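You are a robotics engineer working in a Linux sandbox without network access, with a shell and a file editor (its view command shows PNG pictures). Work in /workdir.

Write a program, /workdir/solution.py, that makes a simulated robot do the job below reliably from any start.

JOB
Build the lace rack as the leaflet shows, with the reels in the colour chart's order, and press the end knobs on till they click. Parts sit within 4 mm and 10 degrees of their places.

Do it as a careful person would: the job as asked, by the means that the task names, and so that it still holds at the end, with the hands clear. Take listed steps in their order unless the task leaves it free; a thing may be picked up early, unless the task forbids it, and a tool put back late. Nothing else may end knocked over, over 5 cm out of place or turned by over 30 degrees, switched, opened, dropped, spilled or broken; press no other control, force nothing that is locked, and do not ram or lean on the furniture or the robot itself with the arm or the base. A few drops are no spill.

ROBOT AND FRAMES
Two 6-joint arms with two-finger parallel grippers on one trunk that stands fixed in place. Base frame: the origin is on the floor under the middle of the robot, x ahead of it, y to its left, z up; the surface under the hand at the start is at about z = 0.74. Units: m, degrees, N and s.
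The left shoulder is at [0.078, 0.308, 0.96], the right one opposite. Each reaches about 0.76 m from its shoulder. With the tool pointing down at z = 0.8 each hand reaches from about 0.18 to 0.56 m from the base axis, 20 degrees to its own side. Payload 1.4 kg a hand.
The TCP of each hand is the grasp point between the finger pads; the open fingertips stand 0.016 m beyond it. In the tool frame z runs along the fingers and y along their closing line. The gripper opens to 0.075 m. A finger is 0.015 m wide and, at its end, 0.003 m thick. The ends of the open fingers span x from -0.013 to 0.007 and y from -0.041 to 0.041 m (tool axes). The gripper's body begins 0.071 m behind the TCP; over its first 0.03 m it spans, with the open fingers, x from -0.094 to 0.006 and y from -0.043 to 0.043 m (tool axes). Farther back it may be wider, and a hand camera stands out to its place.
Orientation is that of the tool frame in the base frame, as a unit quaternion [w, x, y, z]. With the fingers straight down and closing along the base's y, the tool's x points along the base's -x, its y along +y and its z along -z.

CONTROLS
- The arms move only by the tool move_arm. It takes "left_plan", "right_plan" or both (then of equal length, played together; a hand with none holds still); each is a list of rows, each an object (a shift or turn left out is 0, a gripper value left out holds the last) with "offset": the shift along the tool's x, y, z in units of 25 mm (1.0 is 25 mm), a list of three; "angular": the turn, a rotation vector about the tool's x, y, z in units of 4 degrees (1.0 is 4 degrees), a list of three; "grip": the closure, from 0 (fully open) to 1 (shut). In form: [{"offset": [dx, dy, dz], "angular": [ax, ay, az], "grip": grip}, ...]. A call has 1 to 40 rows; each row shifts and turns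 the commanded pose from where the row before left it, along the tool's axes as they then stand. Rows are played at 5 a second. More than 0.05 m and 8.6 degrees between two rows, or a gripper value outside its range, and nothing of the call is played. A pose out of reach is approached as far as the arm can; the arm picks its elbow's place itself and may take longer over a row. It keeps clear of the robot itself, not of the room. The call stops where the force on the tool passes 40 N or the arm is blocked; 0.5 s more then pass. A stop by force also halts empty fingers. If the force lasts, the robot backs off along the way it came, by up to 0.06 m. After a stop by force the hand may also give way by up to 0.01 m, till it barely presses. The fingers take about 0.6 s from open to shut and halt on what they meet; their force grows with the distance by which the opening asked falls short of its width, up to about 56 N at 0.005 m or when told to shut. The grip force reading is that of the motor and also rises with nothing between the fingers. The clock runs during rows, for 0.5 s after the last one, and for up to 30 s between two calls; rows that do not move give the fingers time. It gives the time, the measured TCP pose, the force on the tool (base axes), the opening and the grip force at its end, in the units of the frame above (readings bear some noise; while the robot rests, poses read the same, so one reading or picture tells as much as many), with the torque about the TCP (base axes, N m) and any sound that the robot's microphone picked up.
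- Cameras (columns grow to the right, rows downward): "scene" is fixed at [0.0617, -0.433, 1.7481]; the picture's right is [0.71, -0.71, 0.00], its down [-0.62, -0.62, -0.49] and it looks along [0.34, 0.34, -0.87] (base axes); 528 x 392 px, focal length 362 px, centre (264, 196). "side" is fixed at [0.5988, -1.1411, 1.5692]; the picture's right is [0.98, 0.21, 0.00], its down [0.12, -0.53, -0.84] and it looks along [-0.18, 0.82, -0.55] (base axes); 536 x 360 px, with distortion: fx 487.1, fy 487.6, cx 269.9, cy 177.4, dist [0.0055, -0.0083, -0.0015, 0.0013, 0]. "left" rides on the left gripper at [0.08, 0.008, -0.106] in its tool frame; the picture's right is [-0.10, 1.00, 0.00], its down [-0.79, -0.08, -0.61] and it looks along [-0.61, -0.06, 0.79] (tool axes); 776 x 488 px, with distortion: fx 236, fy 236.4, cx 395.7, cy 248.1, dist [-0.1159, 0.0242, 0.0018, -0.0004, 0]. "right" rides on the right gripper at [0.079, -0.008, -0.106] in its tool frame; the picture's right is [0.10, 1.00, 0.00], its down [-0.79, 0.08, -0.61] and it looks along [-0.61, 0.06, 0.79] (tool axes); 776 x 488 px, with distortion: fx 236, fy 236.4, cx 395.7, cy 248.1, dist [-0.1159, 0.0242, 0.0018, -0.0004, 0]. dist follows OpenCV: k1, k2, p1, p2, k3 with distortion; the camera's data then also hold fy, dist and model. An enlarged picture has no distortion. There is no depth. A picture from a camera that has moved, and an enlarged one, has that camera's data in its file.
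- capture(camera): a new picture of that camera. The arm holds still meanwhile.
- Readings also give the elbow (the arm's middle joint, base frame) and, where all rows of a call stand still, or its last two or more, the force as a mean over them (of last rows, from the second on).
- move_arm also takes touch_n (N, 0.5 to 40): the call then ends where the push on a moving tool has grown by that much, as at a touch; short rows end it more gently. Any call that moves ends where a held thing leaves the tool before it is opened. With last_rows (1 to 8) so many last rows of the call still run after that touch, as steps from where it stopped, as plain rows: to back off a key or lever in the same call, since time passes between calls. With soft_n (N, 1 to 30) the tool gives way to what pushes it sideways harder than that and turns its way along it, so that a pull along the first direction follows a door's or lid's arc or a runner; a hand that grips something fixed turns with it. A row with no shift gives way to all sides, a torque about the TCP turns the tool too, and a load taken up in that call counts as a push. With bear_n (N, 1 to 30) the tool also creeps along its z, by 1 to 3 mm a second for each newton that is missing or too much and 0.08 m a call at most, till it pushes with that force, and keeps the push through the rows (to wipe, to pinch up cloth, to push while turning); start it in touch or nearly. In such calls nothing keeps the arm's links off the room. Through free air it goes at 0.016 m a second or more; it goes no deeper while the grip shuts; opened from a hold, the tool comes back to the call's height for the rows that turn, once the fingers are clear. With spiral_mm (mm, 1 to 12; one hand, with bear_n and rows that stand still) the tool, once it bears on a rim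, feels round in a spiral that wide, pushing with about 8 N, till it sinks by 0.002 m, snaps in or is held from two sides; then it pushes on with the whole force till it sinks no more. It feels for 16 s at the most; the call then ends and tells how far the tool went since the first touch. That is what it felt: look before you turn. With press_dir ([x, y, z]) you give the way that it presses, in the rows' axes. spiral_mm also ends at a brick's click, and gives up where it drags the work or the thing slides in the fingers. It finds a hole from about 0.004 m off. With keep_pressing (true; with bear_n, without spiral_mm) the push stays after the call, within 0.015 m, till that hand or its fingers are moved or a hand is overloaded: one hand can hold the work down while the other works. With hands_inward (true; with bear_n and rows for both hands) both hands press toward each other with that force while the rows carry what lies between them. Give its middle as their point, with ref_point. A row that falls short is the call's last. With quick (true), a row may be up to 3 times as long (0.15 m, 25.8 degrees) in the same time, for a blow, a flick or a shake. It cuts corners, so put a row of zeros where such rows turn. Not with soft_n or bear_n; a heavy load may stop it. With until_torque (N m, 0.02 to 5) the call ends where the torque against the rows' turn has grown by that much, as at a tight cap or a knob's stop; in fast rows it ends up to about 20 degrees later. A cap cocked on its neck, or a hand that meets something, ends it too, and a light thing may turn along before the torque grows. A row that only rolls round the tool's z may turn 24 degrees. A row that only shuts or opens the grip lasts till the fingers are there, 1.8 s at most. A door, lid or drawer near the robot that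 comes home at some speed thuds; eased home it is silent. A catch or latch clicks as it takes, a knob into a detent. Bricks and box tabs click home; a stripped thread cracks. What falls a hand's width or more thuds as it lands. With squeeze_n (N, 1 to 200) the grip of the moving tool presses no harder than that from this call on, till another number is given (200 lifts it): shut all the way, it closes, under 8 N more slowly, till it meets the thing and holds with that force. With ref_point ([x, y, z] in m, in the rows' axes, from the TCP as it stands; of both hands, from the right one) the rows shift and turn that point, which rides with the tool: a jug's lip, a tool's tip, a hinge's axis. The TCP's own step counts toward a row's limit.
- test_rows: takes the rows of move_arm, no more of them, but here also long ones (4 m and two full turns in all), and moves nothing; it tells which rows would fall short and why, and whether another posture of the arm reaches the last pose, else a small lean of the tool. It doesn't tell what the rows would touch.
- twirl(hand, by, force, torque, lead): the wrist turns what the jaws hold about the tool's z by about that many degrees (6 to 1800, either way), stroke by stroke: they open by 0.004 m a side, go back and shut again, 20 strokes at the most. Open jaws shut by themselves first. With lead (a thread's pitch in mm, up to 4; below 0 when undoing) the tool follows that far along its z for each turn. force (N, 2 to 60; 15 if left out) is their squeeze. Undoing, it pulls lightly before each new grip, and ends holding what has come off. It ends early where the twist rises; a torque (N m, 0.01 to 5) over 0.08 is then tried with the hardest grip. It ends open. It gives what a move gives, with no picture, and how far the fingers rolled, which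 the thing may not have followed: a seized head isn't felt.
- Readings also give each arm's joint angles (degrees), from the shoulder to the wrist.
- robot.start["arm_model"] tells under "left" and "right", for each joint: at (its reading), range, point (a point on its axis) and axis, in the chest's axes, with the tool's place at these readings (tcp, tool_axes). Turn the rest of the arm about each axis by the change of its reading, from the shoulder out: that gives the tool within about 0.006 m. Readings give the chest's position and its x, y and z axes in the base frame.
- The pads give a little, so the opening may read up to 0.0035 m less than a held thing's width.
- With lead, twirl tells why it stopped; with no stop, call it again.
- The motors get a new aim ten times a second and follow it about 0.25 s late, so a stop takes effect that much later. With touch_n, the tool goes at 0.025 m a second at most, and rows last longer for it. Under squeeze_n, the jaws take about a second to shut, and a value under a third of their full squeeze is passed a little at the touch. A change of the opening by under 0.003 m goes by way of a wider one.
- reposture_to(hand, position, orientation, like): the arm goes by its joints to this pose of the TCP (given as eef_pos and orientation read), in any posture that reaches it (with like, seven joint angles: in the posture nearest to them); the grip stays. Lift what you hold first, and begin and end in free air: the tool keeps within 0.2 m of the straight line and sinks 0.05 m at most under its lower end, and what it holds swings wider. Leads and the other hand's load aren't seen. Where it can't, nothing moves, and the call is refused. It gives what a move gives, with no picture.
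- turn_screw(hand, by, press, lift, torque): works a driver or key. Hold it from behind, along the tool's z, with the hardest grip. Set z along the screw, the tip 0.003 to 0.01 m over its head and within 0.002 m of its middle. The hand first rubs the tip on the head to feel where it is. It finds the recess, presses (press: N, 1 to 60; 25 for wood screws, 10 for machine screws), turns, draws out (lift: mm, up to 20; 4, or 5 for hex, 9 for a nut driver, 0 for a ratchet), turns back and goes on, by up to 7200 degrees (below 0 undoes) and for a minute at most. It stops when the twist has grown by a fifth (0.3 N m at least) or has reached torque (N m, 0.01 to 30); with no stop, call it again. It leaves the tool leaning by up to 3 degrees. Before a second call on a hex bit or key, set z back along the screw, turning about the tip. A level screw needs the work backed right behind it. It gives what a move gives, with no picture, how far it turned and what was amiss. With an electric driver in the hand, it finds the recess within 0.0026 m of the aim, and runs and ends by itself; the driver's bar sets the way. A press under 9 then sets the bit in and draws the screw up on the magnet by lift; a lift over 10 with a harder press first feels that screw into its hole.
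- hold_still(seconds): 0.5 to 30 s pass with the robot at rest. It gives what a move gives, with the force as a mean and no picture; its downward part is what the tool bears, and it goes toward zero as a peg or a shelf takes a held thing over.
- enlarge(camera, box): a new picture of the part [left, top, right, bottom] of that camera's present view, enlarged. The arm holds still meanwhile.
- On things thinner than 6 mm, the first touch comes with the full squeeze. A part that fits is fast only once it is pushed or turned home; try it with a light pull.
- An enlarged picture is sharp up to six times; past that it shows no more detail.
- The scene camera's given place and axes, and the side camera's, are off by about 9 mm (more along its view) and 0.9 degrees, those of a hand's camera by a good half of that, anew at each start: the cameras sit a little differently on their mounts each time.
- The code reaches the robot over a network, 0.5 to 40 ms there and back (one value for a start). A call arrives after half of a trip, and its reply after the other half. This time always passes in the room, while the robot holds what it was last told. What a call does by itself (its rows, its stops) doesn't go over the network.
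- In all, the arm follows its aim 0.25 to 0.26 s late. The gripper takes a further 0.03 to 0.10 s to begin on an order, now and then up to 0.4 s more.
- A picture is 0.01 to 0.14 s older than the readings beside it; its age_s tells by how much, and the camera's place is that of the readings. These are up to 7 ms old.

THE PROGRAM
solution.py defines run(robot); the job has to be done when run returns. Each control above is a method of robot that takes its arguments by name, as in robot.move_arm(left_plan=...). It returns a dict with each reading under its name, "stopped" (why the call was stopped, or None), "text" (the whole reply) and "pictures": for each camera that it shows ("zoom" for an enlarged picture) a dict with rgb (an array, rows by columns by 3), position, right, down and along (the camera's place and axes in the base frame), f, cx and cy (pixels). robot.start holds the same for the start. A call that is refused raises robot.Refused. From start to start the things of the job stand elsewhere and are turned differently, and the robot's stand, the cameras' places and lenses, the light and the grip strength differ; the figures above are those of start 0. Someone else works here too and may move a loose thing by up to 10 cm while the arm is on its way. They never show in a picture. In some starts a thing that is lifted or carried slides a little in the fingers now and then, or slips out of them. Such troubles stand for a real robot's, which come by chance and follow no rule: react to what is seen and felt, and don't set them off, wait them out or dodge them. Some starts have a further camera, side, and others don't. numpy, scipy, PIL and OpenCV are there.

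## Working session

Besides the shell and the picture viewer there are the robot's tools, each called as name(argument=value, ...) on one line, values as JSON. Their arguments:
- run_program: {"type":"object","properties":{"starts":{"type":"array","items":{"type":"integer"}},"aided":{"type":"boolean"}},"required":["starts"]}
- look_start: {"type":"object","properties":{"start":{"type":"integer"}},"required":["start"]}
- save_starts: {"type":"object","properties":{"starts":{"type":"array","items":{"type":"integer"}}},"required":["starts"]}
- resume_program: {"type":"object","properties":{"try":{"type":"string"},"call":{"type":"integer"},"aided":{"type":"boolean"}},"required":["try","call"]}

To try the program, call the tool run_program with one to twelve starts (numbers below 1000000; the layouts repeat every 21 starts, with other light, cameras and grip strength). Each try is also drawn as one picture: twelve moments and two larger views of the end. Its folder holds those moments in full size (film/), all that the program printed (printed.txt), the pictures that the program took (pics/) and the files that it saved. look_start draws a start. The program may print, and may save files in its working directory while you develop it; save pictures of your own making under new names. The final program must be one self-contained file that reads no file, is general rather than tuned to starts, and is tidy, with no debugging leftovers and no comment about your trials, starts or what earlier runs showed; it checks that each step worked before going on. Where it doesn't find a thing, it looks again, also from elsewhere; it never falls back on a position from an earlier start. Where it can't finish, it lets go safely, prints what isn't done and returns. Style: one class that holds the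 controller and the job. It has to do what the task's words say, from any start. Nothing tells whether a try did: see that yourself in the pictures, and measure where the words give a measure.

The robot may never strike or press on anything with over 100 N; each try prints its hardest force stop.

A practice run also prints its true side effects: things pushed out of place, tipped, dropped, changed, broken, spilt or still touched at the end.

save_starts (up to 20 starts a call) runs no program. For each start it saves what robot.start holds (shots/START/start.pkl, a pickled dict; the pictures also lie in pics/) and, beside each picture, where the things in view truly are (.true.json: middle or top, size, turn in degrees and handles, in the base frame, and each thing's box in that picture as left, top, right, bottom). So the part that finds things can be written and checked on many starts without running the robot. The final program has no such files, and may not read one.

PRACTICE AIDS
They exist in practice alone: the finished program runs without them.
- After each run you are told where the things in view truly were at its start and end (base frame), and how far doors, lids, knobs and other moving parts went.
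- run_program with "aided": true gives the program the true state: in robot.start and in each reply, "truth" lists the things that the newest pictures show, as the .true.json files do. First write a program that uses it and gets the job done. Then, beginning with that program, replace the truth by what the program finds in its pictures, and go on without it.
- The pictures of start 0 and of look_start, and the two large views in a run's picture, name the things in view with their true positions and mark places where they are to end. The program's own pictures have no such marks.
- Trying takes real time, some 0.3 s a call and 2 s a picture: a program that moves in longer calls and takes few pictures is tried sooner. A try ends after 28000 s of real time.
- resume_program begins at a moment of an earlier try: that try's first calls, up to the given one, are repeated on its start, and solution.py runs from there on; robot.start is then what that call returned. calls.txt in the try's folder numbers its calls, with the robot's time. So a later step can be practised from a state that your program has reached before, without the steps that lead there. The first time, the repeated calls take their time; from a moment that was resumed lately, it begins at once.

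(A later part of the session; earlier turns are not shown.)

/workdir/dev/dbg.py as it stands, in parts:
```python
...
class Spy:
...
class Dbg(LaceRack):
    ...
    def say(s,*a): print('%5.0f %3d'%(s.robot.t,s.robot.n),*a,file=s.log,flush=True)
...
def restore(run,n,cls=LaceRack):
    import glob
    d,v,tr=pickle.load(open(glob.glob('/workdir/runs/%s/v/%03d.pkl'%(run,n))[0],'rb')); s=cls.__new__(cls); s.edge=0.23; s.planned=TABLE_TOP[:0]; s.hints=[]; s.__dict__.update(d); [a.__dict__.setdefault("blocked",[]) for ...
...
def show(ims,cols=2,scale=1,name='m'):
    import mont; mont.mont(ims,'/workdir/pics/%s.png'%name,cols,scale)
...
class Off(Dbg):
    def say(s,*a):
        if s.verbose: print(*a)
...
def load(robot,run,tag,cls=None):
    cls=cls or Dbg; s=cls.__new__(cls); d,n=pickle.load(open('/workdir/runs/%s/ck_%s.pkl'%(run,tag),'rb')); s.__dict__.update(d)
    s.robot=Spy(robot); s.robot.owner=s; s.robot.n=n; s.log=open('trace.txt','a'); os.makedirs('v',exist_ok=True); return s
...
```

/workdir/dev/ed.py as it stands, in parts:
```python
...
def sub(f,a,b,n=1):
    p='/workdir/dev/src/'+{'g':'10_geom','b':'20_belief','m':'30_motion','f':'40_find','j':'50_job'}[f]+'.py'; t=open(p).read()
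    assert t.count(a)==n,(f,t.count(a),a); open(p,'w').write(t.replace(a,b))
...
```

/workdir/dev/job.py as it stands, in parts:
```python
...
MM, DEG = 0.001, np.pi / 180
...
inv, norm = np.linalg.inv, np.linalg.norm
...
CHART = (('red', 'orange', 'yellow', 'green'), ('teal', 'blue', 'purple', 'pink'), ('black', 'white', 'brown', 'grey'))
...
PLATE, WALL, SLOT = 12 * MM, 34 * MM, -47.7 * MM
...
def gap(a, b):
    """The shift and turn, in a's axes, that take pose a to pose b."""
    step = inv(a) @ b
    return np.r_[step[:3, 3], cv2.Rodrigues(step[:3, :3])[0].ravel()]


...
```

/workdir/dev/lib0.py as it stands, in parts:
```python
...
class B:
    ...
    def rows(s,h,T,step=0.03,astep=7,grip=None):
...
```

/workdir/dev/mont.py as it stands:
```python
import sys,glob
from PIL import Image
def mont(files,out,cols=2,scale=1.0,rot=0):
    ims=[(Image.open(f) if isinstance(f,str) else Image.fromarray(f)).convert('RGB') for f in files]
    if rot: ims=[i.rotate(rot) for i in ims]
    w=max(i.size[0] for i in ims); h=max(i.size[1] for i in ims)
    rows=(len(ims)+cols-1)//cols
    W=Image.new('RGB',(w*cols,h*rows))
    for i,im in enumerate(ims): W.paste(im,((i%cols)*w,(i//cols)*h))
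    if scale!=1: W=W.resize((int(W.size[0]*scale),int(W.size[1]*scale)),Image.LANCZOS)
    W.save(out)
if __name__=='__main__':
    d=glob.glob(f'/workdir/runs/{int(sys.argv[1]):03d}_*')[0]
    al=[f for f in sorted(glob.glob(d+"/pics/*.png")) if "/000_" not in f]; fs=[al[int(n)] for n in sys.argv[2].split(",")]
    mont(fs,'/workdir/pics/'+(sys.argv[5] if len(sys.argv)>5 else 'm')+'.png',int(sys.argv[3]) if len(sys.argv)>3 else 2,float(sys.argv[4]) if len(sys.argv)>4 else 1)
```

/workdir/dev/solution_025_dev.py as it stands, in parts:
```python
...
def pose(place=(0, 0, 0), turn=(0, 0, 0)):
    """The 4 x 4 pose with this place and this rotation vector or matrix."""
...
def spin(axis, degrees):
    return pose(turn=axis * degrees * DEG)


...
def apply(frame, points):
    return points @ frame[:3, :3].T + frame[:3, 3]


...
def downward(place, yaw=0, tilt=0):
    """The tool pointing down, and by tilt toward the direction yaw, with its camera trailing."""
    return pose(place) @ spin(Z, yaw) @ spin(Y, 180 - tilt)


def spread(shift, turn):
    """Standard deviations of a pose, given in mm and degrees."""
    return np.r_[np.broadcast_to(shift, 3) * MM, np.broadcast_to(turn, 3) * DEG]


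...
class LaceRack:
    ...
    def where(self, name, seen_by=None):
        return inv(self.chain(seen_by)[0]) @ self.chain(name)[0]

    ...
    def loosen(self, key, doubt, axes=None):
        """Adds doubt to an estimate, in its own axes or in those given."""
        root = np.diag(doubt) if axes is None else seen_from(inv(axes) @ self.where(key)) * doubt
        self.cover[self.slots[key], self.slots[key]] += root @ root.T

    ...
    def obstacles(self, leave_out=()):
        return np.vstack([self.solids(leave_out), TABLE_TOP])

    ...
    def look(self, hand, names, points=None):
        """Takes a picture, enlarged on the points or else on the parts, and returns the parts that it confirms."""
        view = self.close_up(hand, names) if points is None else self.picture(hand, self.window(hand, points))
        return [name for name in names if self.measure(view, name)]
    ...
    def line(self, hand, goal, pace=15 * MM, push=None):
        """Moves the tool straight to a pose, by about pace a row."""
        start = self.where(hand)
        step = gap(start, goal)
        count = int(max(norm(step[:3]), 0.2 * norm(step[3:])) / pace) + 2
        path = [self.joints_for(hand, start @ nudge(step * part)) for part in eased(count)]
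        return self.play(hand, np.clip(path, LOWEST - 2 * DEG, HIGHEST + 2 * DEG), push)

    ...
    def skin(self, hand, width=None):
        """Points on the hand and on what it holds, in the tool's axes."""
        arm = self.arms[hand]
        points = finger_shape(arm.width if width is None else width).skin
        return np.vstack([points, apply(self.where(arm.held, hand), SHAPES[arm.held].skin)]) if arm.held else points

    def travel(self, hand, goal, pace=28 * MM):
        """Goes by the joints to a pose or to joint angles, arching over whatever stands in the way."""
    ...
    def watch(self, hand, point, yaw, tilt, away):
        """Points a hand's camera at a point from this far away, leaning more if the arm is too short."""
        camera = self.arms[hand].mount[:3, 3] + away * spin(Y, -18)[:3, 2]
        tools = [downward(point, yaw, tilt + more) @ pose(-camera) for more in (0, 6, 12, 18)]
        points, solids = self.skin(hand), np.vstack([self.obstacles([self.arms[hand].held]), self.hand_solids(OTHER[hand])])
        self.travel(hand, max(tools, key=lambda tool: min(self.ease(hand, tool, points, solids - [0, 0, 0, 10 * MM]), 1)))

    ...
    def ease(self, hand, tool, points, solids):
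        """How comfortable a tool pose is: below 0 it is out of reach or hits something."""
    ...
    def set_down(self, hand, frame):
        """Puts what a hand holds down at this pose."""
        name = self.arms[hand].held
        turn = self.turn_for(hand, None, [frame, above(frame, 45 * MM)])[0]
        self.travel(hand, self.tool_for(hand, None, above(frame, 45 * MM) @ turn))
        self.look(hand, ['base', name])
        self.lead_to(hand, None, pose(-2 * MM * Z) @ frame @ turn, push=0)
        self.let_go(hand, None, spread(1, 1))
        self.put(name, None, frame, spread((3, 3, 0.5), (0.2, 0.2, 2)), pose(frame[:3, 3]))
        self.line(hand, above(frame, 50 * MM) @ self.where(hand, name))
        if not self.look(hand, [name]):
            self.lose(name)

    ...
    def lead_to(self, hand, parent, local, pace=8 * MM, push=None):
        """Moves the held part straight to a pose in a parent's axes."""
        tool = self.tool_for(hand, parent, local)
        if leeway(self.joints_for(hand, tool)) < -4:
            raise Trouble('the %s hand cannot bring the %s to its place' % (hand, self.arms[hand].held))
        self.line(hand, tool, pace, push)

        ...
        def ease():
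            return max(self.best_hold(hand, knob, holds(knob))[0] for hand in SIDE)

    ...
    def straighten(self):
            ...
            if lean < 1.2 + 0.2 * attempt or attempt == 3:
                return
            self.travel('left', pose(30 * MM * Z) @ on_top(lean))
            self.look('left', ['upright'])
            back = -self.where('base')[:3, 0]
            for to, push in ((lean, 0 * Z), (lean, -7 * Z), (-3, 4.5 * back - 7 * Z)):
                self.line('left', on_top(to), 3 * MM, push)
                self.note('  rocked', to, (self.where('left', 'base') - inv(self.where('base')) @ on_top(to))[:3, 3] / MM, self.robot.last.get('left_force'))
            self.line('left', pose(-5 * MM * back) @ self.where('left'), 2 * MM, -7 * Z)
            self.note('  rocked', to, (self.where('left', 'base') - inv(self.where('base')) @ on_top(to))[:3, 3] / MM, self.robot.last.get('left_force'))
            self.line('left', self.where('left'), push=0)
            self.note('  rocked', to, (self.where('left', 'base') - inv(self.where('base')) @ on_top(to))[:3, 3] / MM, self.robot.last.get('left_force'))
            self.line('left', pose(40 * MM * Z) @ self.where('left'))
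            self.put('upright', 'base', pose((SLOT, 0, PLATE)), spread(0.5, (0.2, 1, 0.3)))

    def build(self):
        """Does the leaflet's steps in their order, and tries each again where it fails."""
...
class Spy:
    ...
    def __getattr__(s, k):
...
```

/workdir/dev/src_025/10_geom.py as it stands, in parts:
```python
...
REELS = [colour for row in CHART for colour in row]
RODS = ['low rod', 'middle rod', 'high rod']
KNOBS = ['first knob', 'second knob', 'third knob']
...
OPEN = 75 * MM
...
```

```bash
cd /workdir/runs; for d in 023* 024* 025*; do echo $d $(grep -E " lean " $d/trace.txt | awk '{printf "%.1f ", $4}') $(grep " WAY 1 " $d/trace.txt | tail -1 | cut -d[ -f2); done
```

```text
023_start139 383.1 68.6 -94.2]
023_start140 2.7 2.5 1.9 0.5 372.6 72.4 -102.9]
023_start141 2.3 2.3 0.3 393.1 37.5 -96.4]
023_start142 2.2 2.2 2.3 0.3 373.5 69.9 -100.5]
023_start143 2.5 2.3 2.3 0.5 404.3 9.1 -109.6]
023_start144 2.1 2.1 2.1 0.2 405.5 -6.8 -102.8]
023_start145 2.5 2.2 1.9 0.7 407.2 -16.5 -110.6]
023_start149 413.3 -14.3 -101.4]
023_start155 2.4 2.4 1.8 1.6 409.5 -10.4 -101.8]
023_start156 407. -15.5 -107.2]
023_start157 2.4 2.2 2.2 0.1 409.5 -19.4 -110. ]
023_start158 401. 13.4 -107.8]
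024_start168 2.4 0.9 395.6 39.1 -88.3]
024_start169 2.6 1.7 2.0 2.5 374.3 77.5 -96.7]
024_start170 411.5 -9.8 -103.4]
024_start171 2.4 1.2 0.7 376.7 69.9 -95.4]
024_start174 2.5 0.9 365. 80.5 -97.7]
024_start177 2.4 1.7 1.2 406.3 -19.1 -108.4]
024_start179 2.4 1.1 399.7 13.5 -109.2]
024_start180 2.7 0.7 410. 9.7 -101.3]
024_start181 2.4 0.7 390.9 43.8 -98.3]
024_start182 2.7 0.8 371. 71.7 -101.6]
024_start185 403.7 8.5 -108. ]
024_start187 2.4 1.6 1.2 2.2 406.2 -11.8 -107.8]
025_start191 2.5 0.2 406. -9.1 -103.7]
025_start193 2.7 2.6 2.6 2.6 384. 68.3 -92.6]
025_start194 2.3 2.4 2.3 2.4 371.2 68.6 -102.7]
025_start196 2.4 0.3 398.8 -30.5 -106.5]
025_start197 2.4 2.3 1.0 411.7 -13.5 -99.9]
025_start198 2.5 0.3 407.7 -18.6 -107.9]
025_start199 2.6 0.6 409.7 -19.6 -109.7]
025_start200 2.3 0.8 405.7 13.8 -107.3]
025_start204 2.5 2.4 0.7 397.5 40.1 -96.2]
025_start205 2.4 1.2 373.4 70.7 -99.5]
025_start206 2.3 2.1 2.2 -0.1 404.3 8.5 -108.4]
025_start207 2.1 2.1 0.2 407.5 -6. -103.1]
```

```bash
cd /workdir; cat > solution.py <<'E'
import sys; sys.path.insert(0,'/workdir/dev')
from dbg import *
def revive(robot,run,n):
    s,v,_=restore(run,n,Dbg); s.robot=Spy(robot); s.robot.owner=s; s.log=open('trace.txt','a'); os.makedirs('v',exist_ok=True)
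    for a in s.arms.values(): a.lens.rgb=np.zeros((488,776,3),np.uint8)
    return s
def run(robot):
    self=s=revive(robot,'025_start193',214)
    print(s.look('left',['base','upright']))
    s.watch('right', apply(s.where('upright'), 80*MM*Z), 60, 35, 0.4)
    print(s.look('right',['base','upright']))
    def on_top(lean):
        return self.where('base') @ pose((SLOT, 0, PLATE + 10 * MM)) @ spin(Y, lean) @ pose(-10 * MM * Z) @ touch
    touches = [downward((4 * MM, 75 * MM, 168 * MM), yaw, tilt) @ pose((-3 * MM, 0, -16 * MM))
               for yaw in (0, 30, 60, 90) for tilt in (10, 25, 40)]
    e=[self.ease('left', self.where('upright') @ each, self.skin('left'), self.obstacles(['upright', *CHART[2]])) for each in touches]
    print(np.round(e,2).tolist()); touch=touches[int(np.argmax(e))]
    def rd(t):
        f=s.robot.last.get('left_force')
        s.loosen('upright', spread((0.5, 0.2, 0.3), (0.1, 3, 0.1))); ok=s.look('right',['base','upright'])
        g=gap(pose((SLOT, 0, PLATE)), self.where('upright', 'base'))
        tr=[t for t in s.robot.truth if 'upright' in t['name']]; tb=[t for t in s.robot.truth if t['name']=='rack base']
        d=(np.array(tr[0]['centre'])-tb[0]['centre'])@s.where('base')[:3,:3]/MM if tr and tb else None
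        print('%-8s'%t,'lean %.1f'%(g[4]/DEG),'tip',(self.where('left', 'base') - inv(self.where('base')) @ on_top(0))[:3, 3] / MM, np.array(f or [0,0,0])@s.where('base')[:3,:3], d, tr[0].get('tilt') if tr else None,len(ok))
        return g[4]/DEG
    back = -self.where('base')[:3, 0]
    for down,pull in ((7,4.5),(7,4.5),(12,7),(12,7)):
        lean=rd('start'); print(down,pull)
        self.travel('left', pose(30 * MM * Z) @ on_top(lean)); self.look('left', ['upright'])
        self.line('left', on_top(lean), 3*MM, 0); self.line('left', on_top(lean), 3*MM, -down*Z); rd('down')
        self.line('left', on_top(-3), 3*MM, pull*back-down*Z); rd('back')
        self.line('left', pose(-5 * MM * back) @ self.where('left'), 2 * MM, -down * Z); rd('return')
        self.line('left', self.where('left'), push=0); rd('eased')
        self.line('left', pose(40 * MM * Z) @ self.where('left'))
    rd('end')
E
```

```text
(no output)
```

resume_program(try="025_start193", call=682, aided=true)

```text
start 193: the program ran to its end; ended at 1064 s after 56 calls; force stops 0; side effects: none; picture: runs/027_start193/film.png
truly, at the start (base frame, m): rack base middle [0.404, 0.132, 0.757], turned 85.0 degrees; stepped upright middle [0.496, 0.577, 0.824], turned -71.0 degrees; brass rod middle [0.453, 0.407, 0.764], turned -8.0 degrees; lace reel middle [0.533, -0.175, 0.776], turned 90.0 degrees; lace reel middle [0.531, -0.285, 0.776], turned 90.0 degrees; lace reel middle [0.353, -0.172, 0.776], turned 90.0 degrees; lace reel middle [0.351, -0.282, 0.776], turned 90.0 degrees; brass rod middle [0.509, 0.399, 0.764], turned 172.0 degrees; lace reel middle [0.352, -0.227, 0.776], turned 90.0 degrees; lace reel middle [0.443, -0.118, 0.776], turned 90.0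 degrees; lace reel middle [0.442, -0.228, 0.776], turned 90.0 degrees; lace reel middle [0.441, -0.283, 0.776], turned 90.0 degrees; brass rod middle [0.562, 0.392, 0.764], turned -8.0 degrees; lace reel middle [0.353, -0.117, 0.776], turned 90.0 degrees; lace reel middle [0.532, -0.23, 0.776], turned 90.0 degrees; lace reel middle [0.443, -0.173, 0.776], turned 90.0 degrees
truly, at the end (base frame, m): rack base middle [0.379, 0.073, 0.757], turned -92.0 degrees; stepped upright middle [0.38, 0.12, 0.836], turned -92.0 degrees; brass rod middle [0.304, 0.09, 0.818], turned 169.0 degrees; lace reel middle [0.304, 0.097, 0.817], turned 86.0 degrees; lace reel middle [0.303, 0.079, 0.817], turned 86.0 degrees; lace reel middle [0.303, 0.061, 0.816], turned 86.0 degrees; lace reel middle [0.303, 0.042, 0.815], turned 88.0 degrees; brass rod middle [0.38, 0.087, 0.854], turned 168.0 degrees; lace reel middle [0.38, 0.095, 0.853], turned 2.0 degrees; lace reel middle [0.379, 0.077, 0.852], turned 9.0 degrees; lace reel middle [0.378, 0.057, 0.851], turned 10.0 degrees; lace reel middle [0.376, 0.011, 0.78], turned -101.0 degrees; brass rod middle [0.454, 0.085, 0.888], turned 168.0 degrees; lace reel middle [0.455, 0.092, 0.887], turned 3.0 degrees; lace reel middle [0.454, 0.074, 0.887], turned 88.0 degrees; lace reel middle [0.454, 0.056, 0.886], turned 3.0 degrees
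['base', 'upright']
['base', 'upright']
[0.45, 1.65, 1.75, 0.79, 1.86, 1.82, 0.87, 1.87, 1.81, 0.67, 1.86, 1.81]
start    lean 3.0 tip [ -40.3 -175.9   90.6] [0. 0. 0.] [-43.6  -1.5  80.2] 2 2
7 4.5
down     lean 2.9 tip [ 9.9 -1.   0.7] [ 1.4  2.7 11.5] [-43.6  -1.5  80.2] 2 2
back     lean -1.1 tip [-17.8   0.1   0.7] [4.1 1.3 6.6] [-49.6  -1.8  79.3] 2 2
return   lean 0.9 tip [-11.1  -0.7   0.7] [-3.  -7.6  4.6] [-46.5  -1.7  79.3] 0 2
eased    lean 0.8 tip [-9.2 -0.6  1.7] [-2.4 -4.1 -1.1] [-46.5  -1.7  79.3] 0 2
start    lean 1.3 tip [-8.8 -0.6 45.2] [-1.7 -2.6 -2. ] [-46.5  -1.7  79.3] 1 2
7 4.5
down     lean 1.3 tip [ 4.  -0.4  0.8] [-0.7 -1.3  9. ] [-46.5  -1.7  79.3] 1 2
back     lean -1.8 tip [-15.3   0.9   0.9] [3.9 0.5 6.1] [-50.5  -1.9  80.3] 2 2
return   lean 0.8 tip [-6.6  0.5  0.7] [-1.1 -4.5  4.5] [-46.5  -1.7  79.3] 0 2
eased    lean 1.0 tip [-4.2  1.4  1.8] [-2.9 -8.6 -4.2] [-46.4  -1.7  79.3] 0 2
start    lean 1.0 tip [-3.3  2.7 42.2] [-1.  -1.5 -2.9] [-46.4  -1.7  79.3] 0 2
12 7
down     lean 0.8 tip [ 1.4 -0.9  0.4] [ 0.8 -0.6 14.4] [-46.4  -1.7  79.3] 0 2
back     lean -1.6 tip [-21.2  -0.2   0.6] [ 6.2  3.5 13. ] [-50.4  -1.9  80.4] 3 2
return   lean 0.9 tip [-12.   -0.1   0.3] [-0.8 -4.3 10.4] [-46.4  -1.7  79.3] 0 2
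eased    lean 0.9 tip [-9.5  0.1  1.7] [-2.2 -6.9 -0.3] [-46.4  -1.7  79.3] 0 2
start    lean 1.0 tip [-8.9 -0.9 41.1] [-1.  -0.8 -2.7] [-46.4  -1.7  79.4] 0 2
12 7
down     lean 0.8 tip [ 1.7 -0.1  0.7] [ 1.7  0.6 10.5] [-46.4  -1.7  79.4] 0 2
back     lean -1.6 tip [-22.5   0.3   0.2] [ 5.   2.1 12. ] [-50.3  -1.9  80.4] 3 2
return   lean 1.0 tip [-13.4   0.5   0.6] [-1.1 -5.  10.2] [-46.3  -1.7  79.4] 0 2
eased    lean 1.0 tip [-12.6   1.5   1.5] [-2.4 -7.6 -2.2] [-46.3  -1.7  79.4] 0 2
end      lean 1.0 tip [-12.    1.1  42.6] [ 0.   0.7 -2.8] [-46.3  -1.7  79.4] 0 2
```

```bash
cd /workdir/dev; ls ../runs/027_start193/v; cat > /tmp/a.py <<'E'
from dbg import *
ims=[]
for n in (3,4,5,6,7,8):
    pass
import glob
fs=sorted(glob.glob('/workdir/runs/027_start193/v/*.pkl'))
vs=[pickle.load(open(f,'rb'))[1] for f in fs]
rs=[v for v in vs if v.hand=='right']
def crop(v):
    return v.rgb
print(len(rs))
show([rs[i].rgb for i in (2,3,12,13)],2)
E
PYTHONPATH=.:$PYTHONPATH python3 /tmp/a.py
```

```text
215.pkl
216.pkl
217.pkl
218.pkl
219.pkl
220.pkl
221.pkl
222.pkl
223.pkl
224.pkl
225.pkl
226.pkl
227.pkl
228.pkl
229.pkl
230.pkl
231.pkl
232.pkl
233.pkl
234.pkl
235.pkl
236.pkl
237.pkl
238.pkl
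239.pkl
240.pkl
241.pkl
22
```

View /workdir/pics/m.png

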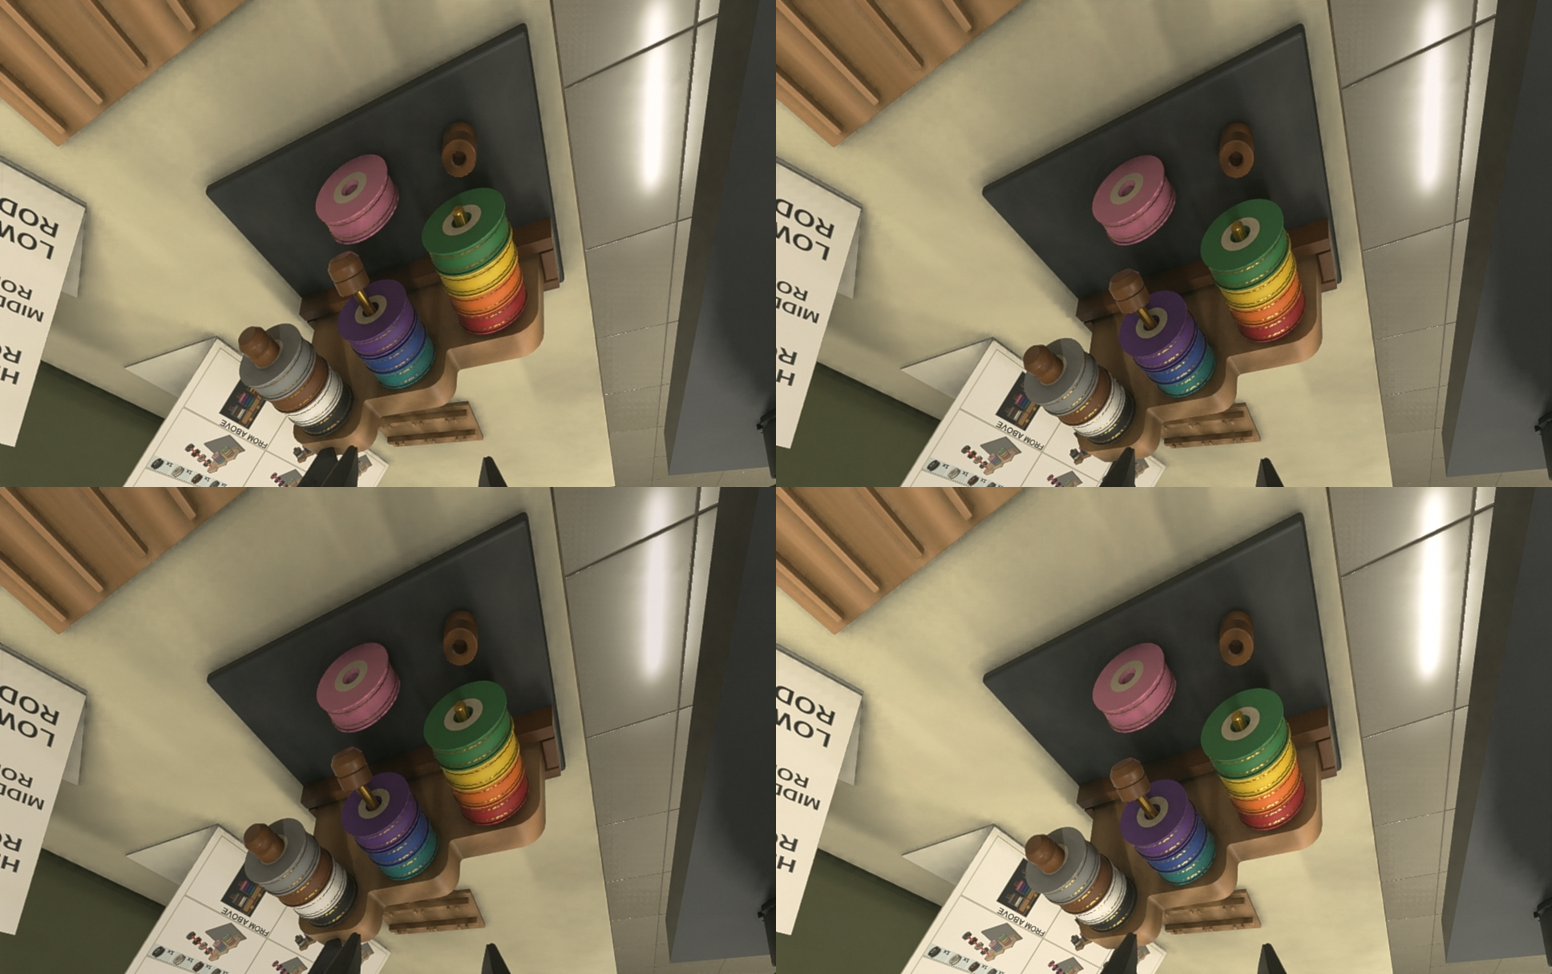

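```bash
cd /workdir/dev; ls ../runs/025_start193/film; python3 -c "
from PIL import Image
print(Image.open('../runs/025_start193/film.png').size)
import glob
for f in sorted(glob.glob('../runs/025_start193/film/*'))[-3:]: print(f, Image.open(f).size if f.endswith(('png','jpg')) else '')
"; ls *.py
```

```text
00_0s.png
01_68s.png
02_93s.png
03_137s.png
04_195s.png
05_272s.png
06_339s.png
07_474s.png
08_649s.png
09_842s.png
10_935s.png
11_1058s.png
(1280, 1000)
../runs/025_start193/film/09_842s.png (640, 400)
../runs/025_start193/film/10_935s.png (640, 400)
../runs/025_start193/film/11_1058s.png (640, 400)
a.py
a1.py
a2.py
a3.py
a4.py
a5.py
a6.py
build.py
cal.py
cal2.py
cal3.py
cam.py
cand.py
d1.py
d2.py
d3.py
d4.py
d5.py
d6.py
d7.py
d8.py
dbg.py
e1.py
e2.py
ed.py
edge.py
f1.py
f2.py
f3.py
final.py
job.py
job_prev.py
k1.py
kin.py
kin2.py
lib0.py
lib1.py
m1.py
m10.py
m11.py
m12.py
m13.py
m14.py
m15.py
m16.py
m17.py
m18.py
m2.py
m3.py
m4.py
m5.py
m6.py
m7.py
m8.py
m9.py
mock.py
mods.py
mont.py
p1.py
p2.py
p3.py
r1.py
r2.py
r3.py
rch.py
rch2.py
solution_025_dev.py
sv.py
sv2.py
sv3.py
sv4.py
t1.py
t2.py
z1.py
z2.py
z3.py
z4.py
z5.py
```

View /workdir/runs/025_start193/film.png

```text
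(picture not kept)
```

```bash
cd /workdir/dev; cat > last.py <<'E'
import sys,glob,cv2,numpy as np
from PIL import Image
import mont
ims=[]
for d in sorted(glob.glob('/workdir/runs/%s_start*'%sys.argv[1]),key=lambda d:int(d.split('start')[1])):
    f=sorted(glob.glob(d+'/pics/*.png'),key=lambda f:int(f.split('/')[-1].split('_')[0]))[-1]
    im=cv2.resize(np.array(Image.open(f).convert('RGB')),(517,325),interpolation=cv2.INTER_AREA)
    cv2.putText(im,d.split('start')[1],(5,22),0,0.7,(255,0,0),2); ims.append(im)
mont.mont(ims,'/workdir/pics/m.png',3,1)
E
python3 last.py 025
```

```text
(no output)
```

View /workdir/pics/m.png

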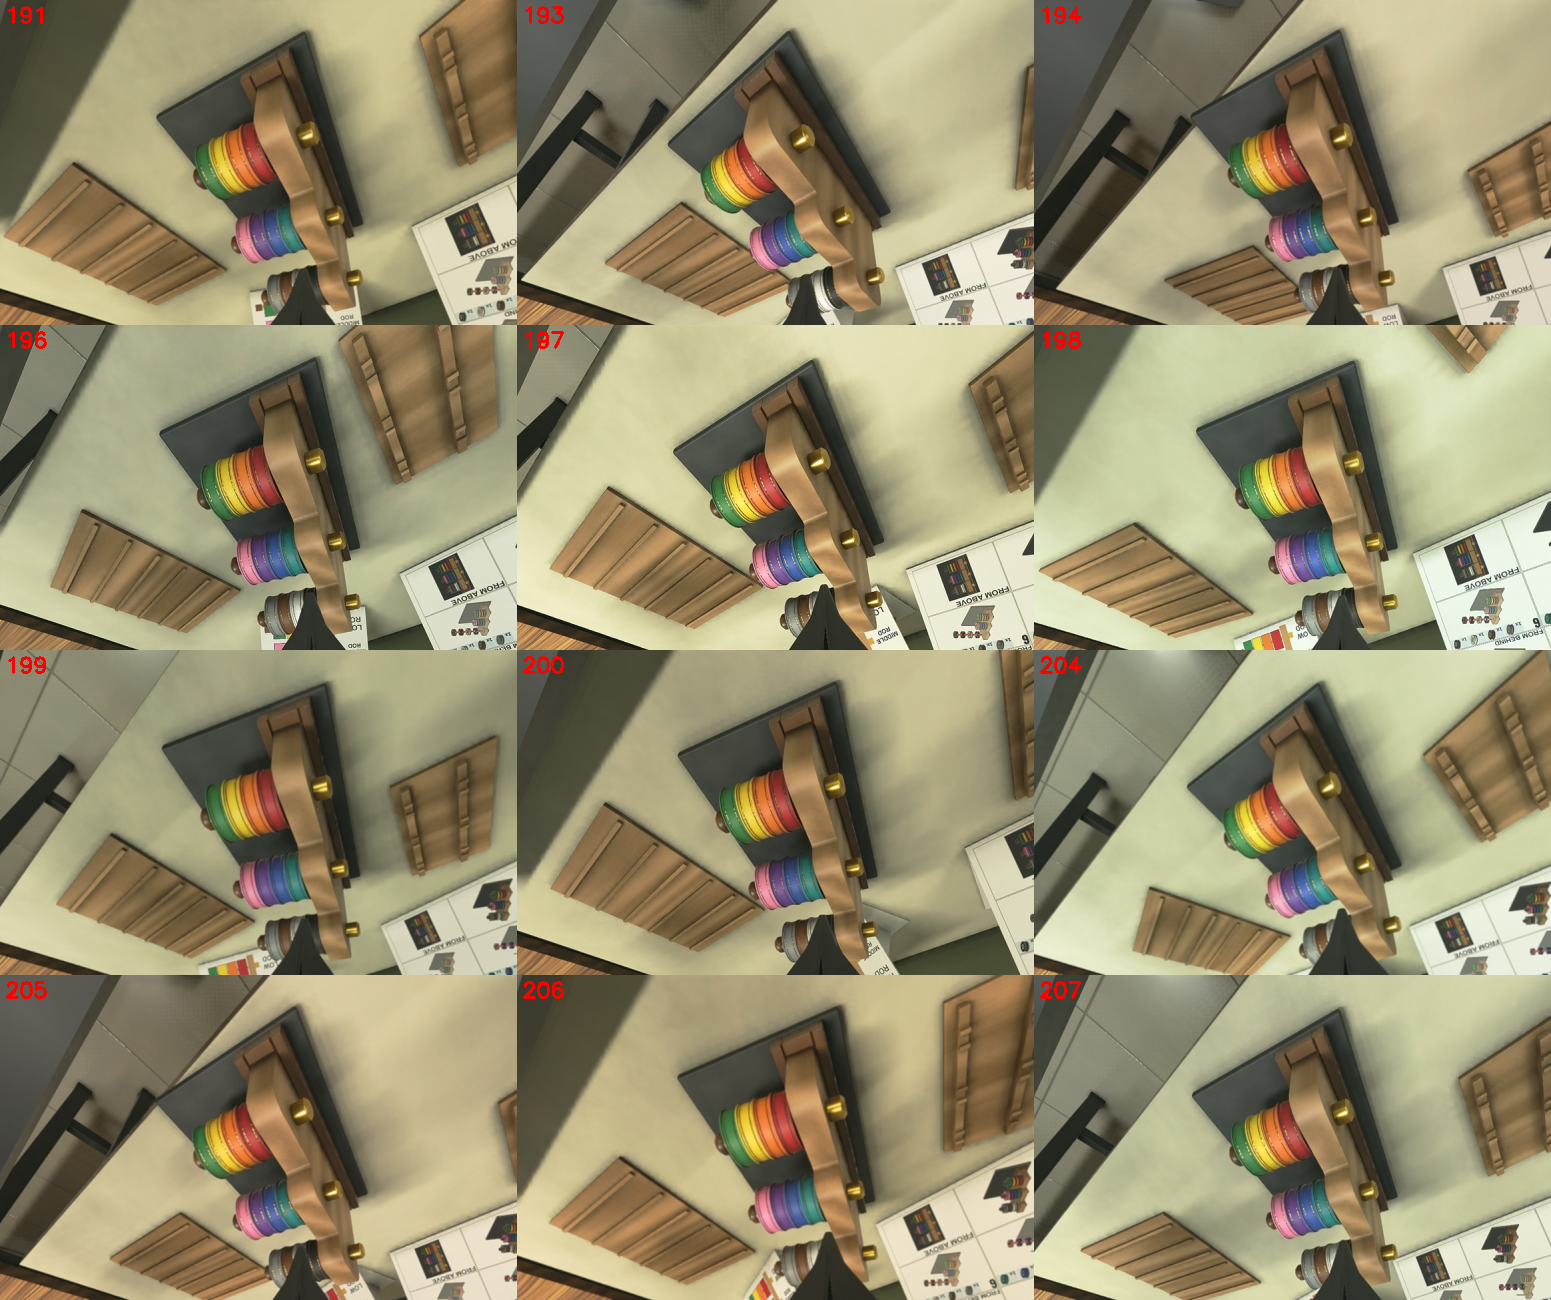

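```bash
cd /workdir; grep -v "head pan" runs/025_start194/trace.txt | grep -A3 "STEP setting" | cut -c1-100; N=$(grep -A1 "STEP setting" runs/025_start194/trace.txt | tail -1 | awk '{print $4}'); echo $N; cat > solution.py <<E
import sys; sys.path.insert(0,'/workdir/dev')
from dbg import *
def revive(robot,run,n):
    s,v,_=restore(run,n,Dbg); s.robot=Spy(robot); s.robot.owner=s; s.log=open('trace.txt','a'); os.makedirs('v',exist_ok=True)
    for a in s.arms.values(): a.lens.rgb=np.zeros((488,776,3),np.uint8)
    return s
def run(robot):
    self=s=revive(robot,'025_start194',$N)
    print(s.look('left',['base','upright']))
    s.watch('right', apply(s.where('upright'), 120*MM*Z+30*MM*Y), 45, 35, 0.4)
    print(s.look('right',['base','upright']))
    def on_top(lean):
        return self.where('base') @ pose((SLOT, 0, PLATE + 10 * MM)) @ spin(Y, lean) @ pose(-10 * MM * Z) @ touch
    def rd(t):
        f=s.robot.last.get('left_force')
        s.loosen('upright', spread((0.5, 0.2, 0.3), (0.1, 3, 0.1))); ok=s.look('right',['base','upright'])
        g=gap(pose((SLOT, 0, PLATE)), self.where('upright', 'base'))
        tr=[t for t in s.robot.truth if 'upright' in t['name']]; tb=[t for t in s.robot.truth if t['name']=='rack base']
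        d=(np.array(tr[0]['centre'])-tb[0]['centre'])@s.where('base')[:3,:3]/MM if tr and tb else None
        print(t,'%.1f'%(g[4]/DEG),'tip %.0f'%((self.where('left', 'base') - inv(self.where('base')) @ on_top(0))[0, 3] / MM), 'c %.1f |'%d[0], end=' ')
        return g[4]/DEG
    back = -self.where('base')[:3, 0]
    for x,down,pull,ret in ((4,7,4.5,5),(4,7,4.5,5),(8,12,7,5),(8,12,7,5),(8,12,7,2),(8,12,7,2),(8,16,9,5),(8,16,9,2)):
        touches = [downward((x * MM, 75 * MM, 168 * MM), yaw, tilt) @ pose((-3 * MM, 0, -16 * MM))
               for yaw in (0, 30, 60, 90) for tilt in (10, 25, 40)]
        e=[self.ease('left', self.where('upright') @ each, self.skin('left'), self.obstacles(['upright', *CHART[2]])) for each in touches]
        touch=touches[int(np.argmax(e))]
        print('\n',x,down,pull,ret,int(np.argmax(e)),end=': ')
        lean=gap(pose((SLOT, 0, PLATE)), self.where('upright', 'base'))[4]/DEG
        if lean<2:
            self.travel('left', pose(30 * MM * Z+10*MM*back) @ on_top(lean))
            self.line('left', pose(10*MM*back)@on_top(lean), 3*MM, 0); self.line('left', pose(10*MM*back)@on_top(3), 3*MM, -7*Z-3*back)
            self.line('left', self.where('left'), push=0); self.line('left', pose(40 * MM * Z) @ self.where('left'))
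        lean=rd('start')
        self.travel('left', pose(30 * MM * Z) @ on_top(lean)); self.look('left', ['upright'])
        self.line('left', on_top(lean), 3*MM, 0); self.line('left', on_top(lean), 3*MM, -down*Z)
        self.line('left', on_top(-3), 3*MM, pull*back-down*Z); rd('back')
        self.line('left', pose(-ret * MM * back) @ self.where('left'), 2 * MM, -down * Z); rd('return')
        self.line('left', self.where('left'), push=0)
        self.line('left', pose(40 * MM * Z) @ self.where('left')); rd('end')
E
```

```text
  990 681 STEP setting the upright straight
 1002 685    pic 211 left z1.7 base n 97 sup 0.81 sur 1.2 fat -0.01 [-0.9  1.4 -0.8 -0.   0.   0.1]
 1002 685    pic 211 left z1.7 upright n 64 sup 0.88 sur 1.4 fat -0.04 [-0.5  0.  -1.   0.2 -0.1  0.
 1002 685 lean 2.3008
211
```

resume_program(try="025_start194", call=685, aided=true)

```text
start 194: the program ran to its end; ended at 1155 s after 134 calls; force stops 0; side effects: none; picture: runs/028_start194/film.png
truly, at the start (base frame, m): rack base middle [0.46, 0.096, 0.757], turned 83.0 degrees; stepped upright middle [0.54, 0.531, 0.824], turned -91.0 degrees; brass rod middle [0.521, 0.301, 0.764], turned 2.0 degrees; lace reel middle [0.608, -0.249, 0.776], turned 0.0 degrees; lace reel middle [0.585, -0.356, 0.776], turned 0.0 degrees; lace reel middle [0.433, -0.211, 0.776], turned 0.0 degrees; lace reel middle [0.409, -0.318, 0.776], turned 0.0 degrees; brass rod middle [0.577, 0.303, 0.764], turned -178.0 degrees; lace reel middle [0.421, -0.265, 0.776], turned 0.0 degrees; lace reel middle [0.532, -0.176, 0.776], turned 0.0 degrees; lace reel middle [0.509, -0.284, 0.776], turned 0.0 degrees; lace reel middle [0.497, -0.337, 0.776], turned 0.0 degrees; brass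 rod middle [0.631, 0.305, 0.764], turned 2.0 degrees; lace reel middle [0.444, -0.157, 0.776], turned 0.0 degrees; lace reel middle [0.597, -0.303, 0.776], turned 0.0 degrees; lace reel middle [0.52, -0.23, 0.776], turned 0.0 degrees
truly, at the end (base frame, m): rack base middle [0.373, 0.064, 0.757], turned -104.0 degrees; stepped upright middle [0.384, 0.11, 0.836], turned -104.0 degrees; brass rod middle [0.303, 0.096, 0.819], turned -4.0 degrees; lace reel middle [0.305, 0.104, 0.818], turned 162.0 degrees; lace reel middle [0.301, 0.086, 0.817], turned 79.0 degrees; lace reel middle [0.297, 0.069, 0.816], turned 79.0 degrees; lace reel middle [0.292, 0.051, 0.815], turned 78.0 degrees; brass rod middle [0.377, 0.081, 0.854], turned 157.0 degrees; lace reel middle [0.336, 0.056, 0.78], turned -116.0 degrees; lace reel middle [0.263, -0.532, 0.769], turned 80.0 degrees; lace reel middle [0.369, 0.05, 0.851], turned 76.0 degrees; lace reel middle [0.359, 0.007, 0.78], turned -107.0 degrees; brass rod middle [0.449, 0.06, 0.889], turned 157.0 degrees; lace reel middle [0.45, 0.065, 0.887], turned -9.0 degrees; lace reel middle [0.445, 0.048, 0.887], turned -9.0 degrees; lace reel middle [0.442, 0.03, 0.886], turned -9.0 degrees
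['base', 'upright']
['base', 'upright']

 4 7 4.5 5 7: start 3.0 tip -22 c -43.6 | back -1.4 tip -18 c -49.9 | return 0.9 tip -10 c -46.7 | end 0.6 tip -6 c -46.7 | 
 4 7 4.5 5 7: start 2.6 tip 3 c -43.6 | back -2.1 tip -18 c -50.8 | return 0.3 tip -9 c -46.7 | end 0.3 tip -7 c -46.7 | 
 8 12 7 5 10: start 2.3 tip 2 c -43.5 | back -2.1 tip -22 c -50.8 | return 0.5 tip -14 c -46.7 | end 0.4 tip -13 c -46.7 | 
 8 12 7 5 10: start 2.3 tip 2 c -43.5 | back -2.2 tip -24 c -50.8 | return 0.3 tip -15 c -46.6 | end 0.4 tip -12 c -46.6 | 
 8 12 7 2 10: start 2.4 tip -0 c -43.5 | back -2.1 tip -23 c -50.7 | return -0.5 tip -16 c -47.6 | end 0.4 tip -12 c -46.6 | 
 8 12 7 2 10: start 2.2 tip 5 c -43.4 | back -2.3 tip -22 c -50.7 | return -1.2 tip -16 c -48.8 | end 0.4 tip -12 c -46.6 | 
 8 16 9 5 10: start 2.3 tip 4 c -43.4 | back -2.4 tip -29 c -50.7 | return -1.0 tip -21 c -48.5 | end 0.4 tip -19 c -46.6 | 
 8 16 9 2 10: start 2.2 tip 3 c -43.4 | back -2.5 tip -26 c -50.7 | return -2.2 tip -22 c -49.7 | end 0.2 tip -20 c -46.5 |
```

```bash
cd /workdir/runs; grep -h -E "slipped|does not sit|not where it was|lies otherwise|seemed" */printed.txt | sed 's/^[^:]*: //' | sort | uniq -c | sort -rn | head -30; grep -l "slipped" */printed.txt; for f in $(grep -l slipped */trace.txt); do echo $f; grep -v "head pan" $f | grep -B6 -A6 "TROUBLE.*slipped" | cut -c1-170 | head -30; done; grep -c "SHIFTED.*\(left\|right\)$" 02[345]*/trace.txt | tr '\n' ' ' | sed 's/.trace.txt//g'
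```

```text
      8 the base is not where it was
      7 the black is not where it was
      5 the third knob is not where it was
      5 the second knob is not where it was
      2 the low rod lies otherwise than it seemed
      1 the high rod is not where it was
      1 the first knob is not where it was
      1 the blue has slipped from the fingers
023_start155/printed.txt
023_start155/trace.txt
  470 335   on rod [32.9] 32.4315
  470 335 STEP the blue reel
  470 335 PICK blue right 1.8941
  475 338    pic 108 right z4.7 blue n 82 sup 0.91 sur 0.1 fat 0.03 [-0.   0.1  0.   0.   0.1 -0.1]
  476 340    pic 109 right z4.6 blue n 107 sup 0.89 sur 0.8 fat -0.02 [-0.3  0.4  0.6  0.   0.2  0.1]
  478 341 at grasp blue [ 1.6 -0.5 -0.8  0.  -0.1 -0.1]
  481 343 TROUBLE the blue has slipped from the fingers
  494 349 STEP the blue reel
  508 357    pic 111 right z1.0 blue n 107 sup 0.62 sur 1.5 fat 0.07 [-0.5  1.9  1.5 -0.  -0.2 -6.7]
  508 357    pic 112 right z1.0 blue n 107 sup 0.83 sur 0.5 fat -0.10 [ 0.2 -0.5  0.3 -0.  -0.2  0. ]
  508 357    pic 110 right z1.0 blue n 106 sup 0.76 sur 1.4 fat 0.02 [-3.5 -2.9  1.5 -0.   0.  -5.8]
  508 357    pic 112 right z1.0 blue n 107 sup 0.83 sur 0.6 fat -0.10 [ 0.1  1.2  0.1  0.1  0.2 -0.2]
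  508 357    pic 112 right z1.0 blue n 107 sup 0.82 sur 3.4 fat -0.06 [  7.6   0.1   0.7   0.    0.1 -16.2]
023_start139:0 023_start140:0 023_start141:4 023_start142:6 023_start143:0 023_start144:1 023_start145:0 023_start149:2 023_start155:2 023_start156:0 023_start157:1 023_start158:0 024_start168:1 024_start169:2 024_start170:0 024_start171:0 024_start174:1 024_start177:6 024_start179:2 024_start180:2 024_start181:0 024_start182:3 024_start185:0 024_start187:4 025_start191:5 025_start193:2 025_start194:3 025_start196:4 025_start197:7 025_start198:3 025_start199:7 025_start200:2 025_start204:1 025_start205:0 025_start206:0 025_start207:1 
```

```bash
cd /workdir/dev; cat > /tmp/e.py <<'E'
from ed import *
sub('j',"""        self.lead_to(hand, None, pose(-2 * MM * Z) @ frame @ turn, push=0)
""","""        self.lead_to(hand, None, pose(-2 * MM * Z) @ frame @ turn, push=0)
        self.line(hand, self.where(hand), push=0)
""")
sub('j',"downward((4 * MM, 75 * MM, 168 * MM), yaw, tilt)","downward((8 * MM, 75 * MM, 168 * MM), yaw, tilt)")
sub('j',"""            back = -self.where('base')[:3, 0]
            for to, push in ((lean, 0 * Z), (lean, -7 * Z), (-3, 4.5 * back - 7 * Z)):
""","""            back, force = -self.where('base')[:3, 0], 11 + 2 * attempt
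            for to, push in ((lean, 0), (lean, -force * Z), (-3, force * (0.6 * back - Z))):
""")
sub('j',"2 * MM, -7 * Z)","2 * MM, -force * Z)")
E
PYTHONPATH=.:$PYTHONPATH python3 /tmp/e.py; cat > faults.txt <<'E'

class Faulty(Spy):
    """practice only: lets things fall from the hand, to rehearse the recovery"""
    def plan(s):
        g=np.random.default_rng(int(s.start['pictures']['left']['rgb'].sum())); s.faults={}
        names=[n for n,p in (('upright',0.2),(RODS[g.integers(3)],0.6),(REELS[g.integers(6)],1),(REELS[6+g.integers(6)],1),(KNOBS[g.integers(3)],0.8)) if g.random()<p]
        for n in names: s.faults[n]=[int(g.choice([0,1],p=[0.5,0.5])),g.uniform(0.2,0.9)]
        s.owner.say('FAULTS',s.faults)
    def move_arm(s,**a):
        hand=next(iter(a))[:-5]; arm=s.owner.arms[hand]; f=s.faults.get(arm.held); rows=a[hand+'_plan']
        if f and len(a)==1 and len(rows)>3:
            f[0]-=1
            if f[0]<0:
                del s.faults[arm.held]; k=max(2,int(len(rows)*f[1]))
                s.__getattr__('move_arm')(**{hand+'_plan':rows[:k]+[{'grip':float(max(0,1-(arm.width+0.014)/OPEN))},{},{},{'grip':1.0}]})
                r=s.last; s.owner.say('INJECT',arm.held,hand,k,len(rows),r[hand+'_eef_pos'],r[hand+'_grip_width'])
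                try: r=s.r.reposture_to(hand=hand,position=r[hand+'_eef_pos'],orientation=r[hand+'_orientation'],like=r[hand+'_joint angles'])
                except Exception as e: s.owner.say('no reposture',e)
                s.r.capture(camera='scene')
                return {**r,'stopped':'the held thing has left the tool'}
        return s.__getattr__('move_arm')(**a)
def run(robot):
    s=Dbg(robot); s.robot.__class__=Faulty; s.robot.plan()
    try: s.build()
    except Exception: s.say('CRASH',traceback.format_exc()); print(traceback.format_exc()[-600:])
E
python3 build.py dev; cat faults.txt >> ../solution.py; python3 -c "import ast;ast.parse(open('/workdir/solution.py').read())"; sed -n '/^def above/,/^def turns/p' src/10_geom.py
```

```text
def above(frame, height):
    """A part's pose lifted by so much; next to the robot's deck it is also drawn out from under that."""
    return pose(height * (Z + X * np.clip((0.25 - frame[0, 3]) / 0.04, 0, 1))) @ frame


def approach(frame, grasp, height):
    """The tool's pose so high over a grasp on a part, with the part still midway between the fingers' planes."""
    tool, lift = frame @ grasp, above(frame, height)[:3, 3] - frame[:3, 3]
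    return pose(lift - tool[:3, 1] * (lift @ tool[:3, 1])) @ tool


def opening(width):
    """How wide the fingers open to take a thing of this width."""
    return min(width + 20 * MM, 2.8 * width, OPEN)


def turns(name):
```

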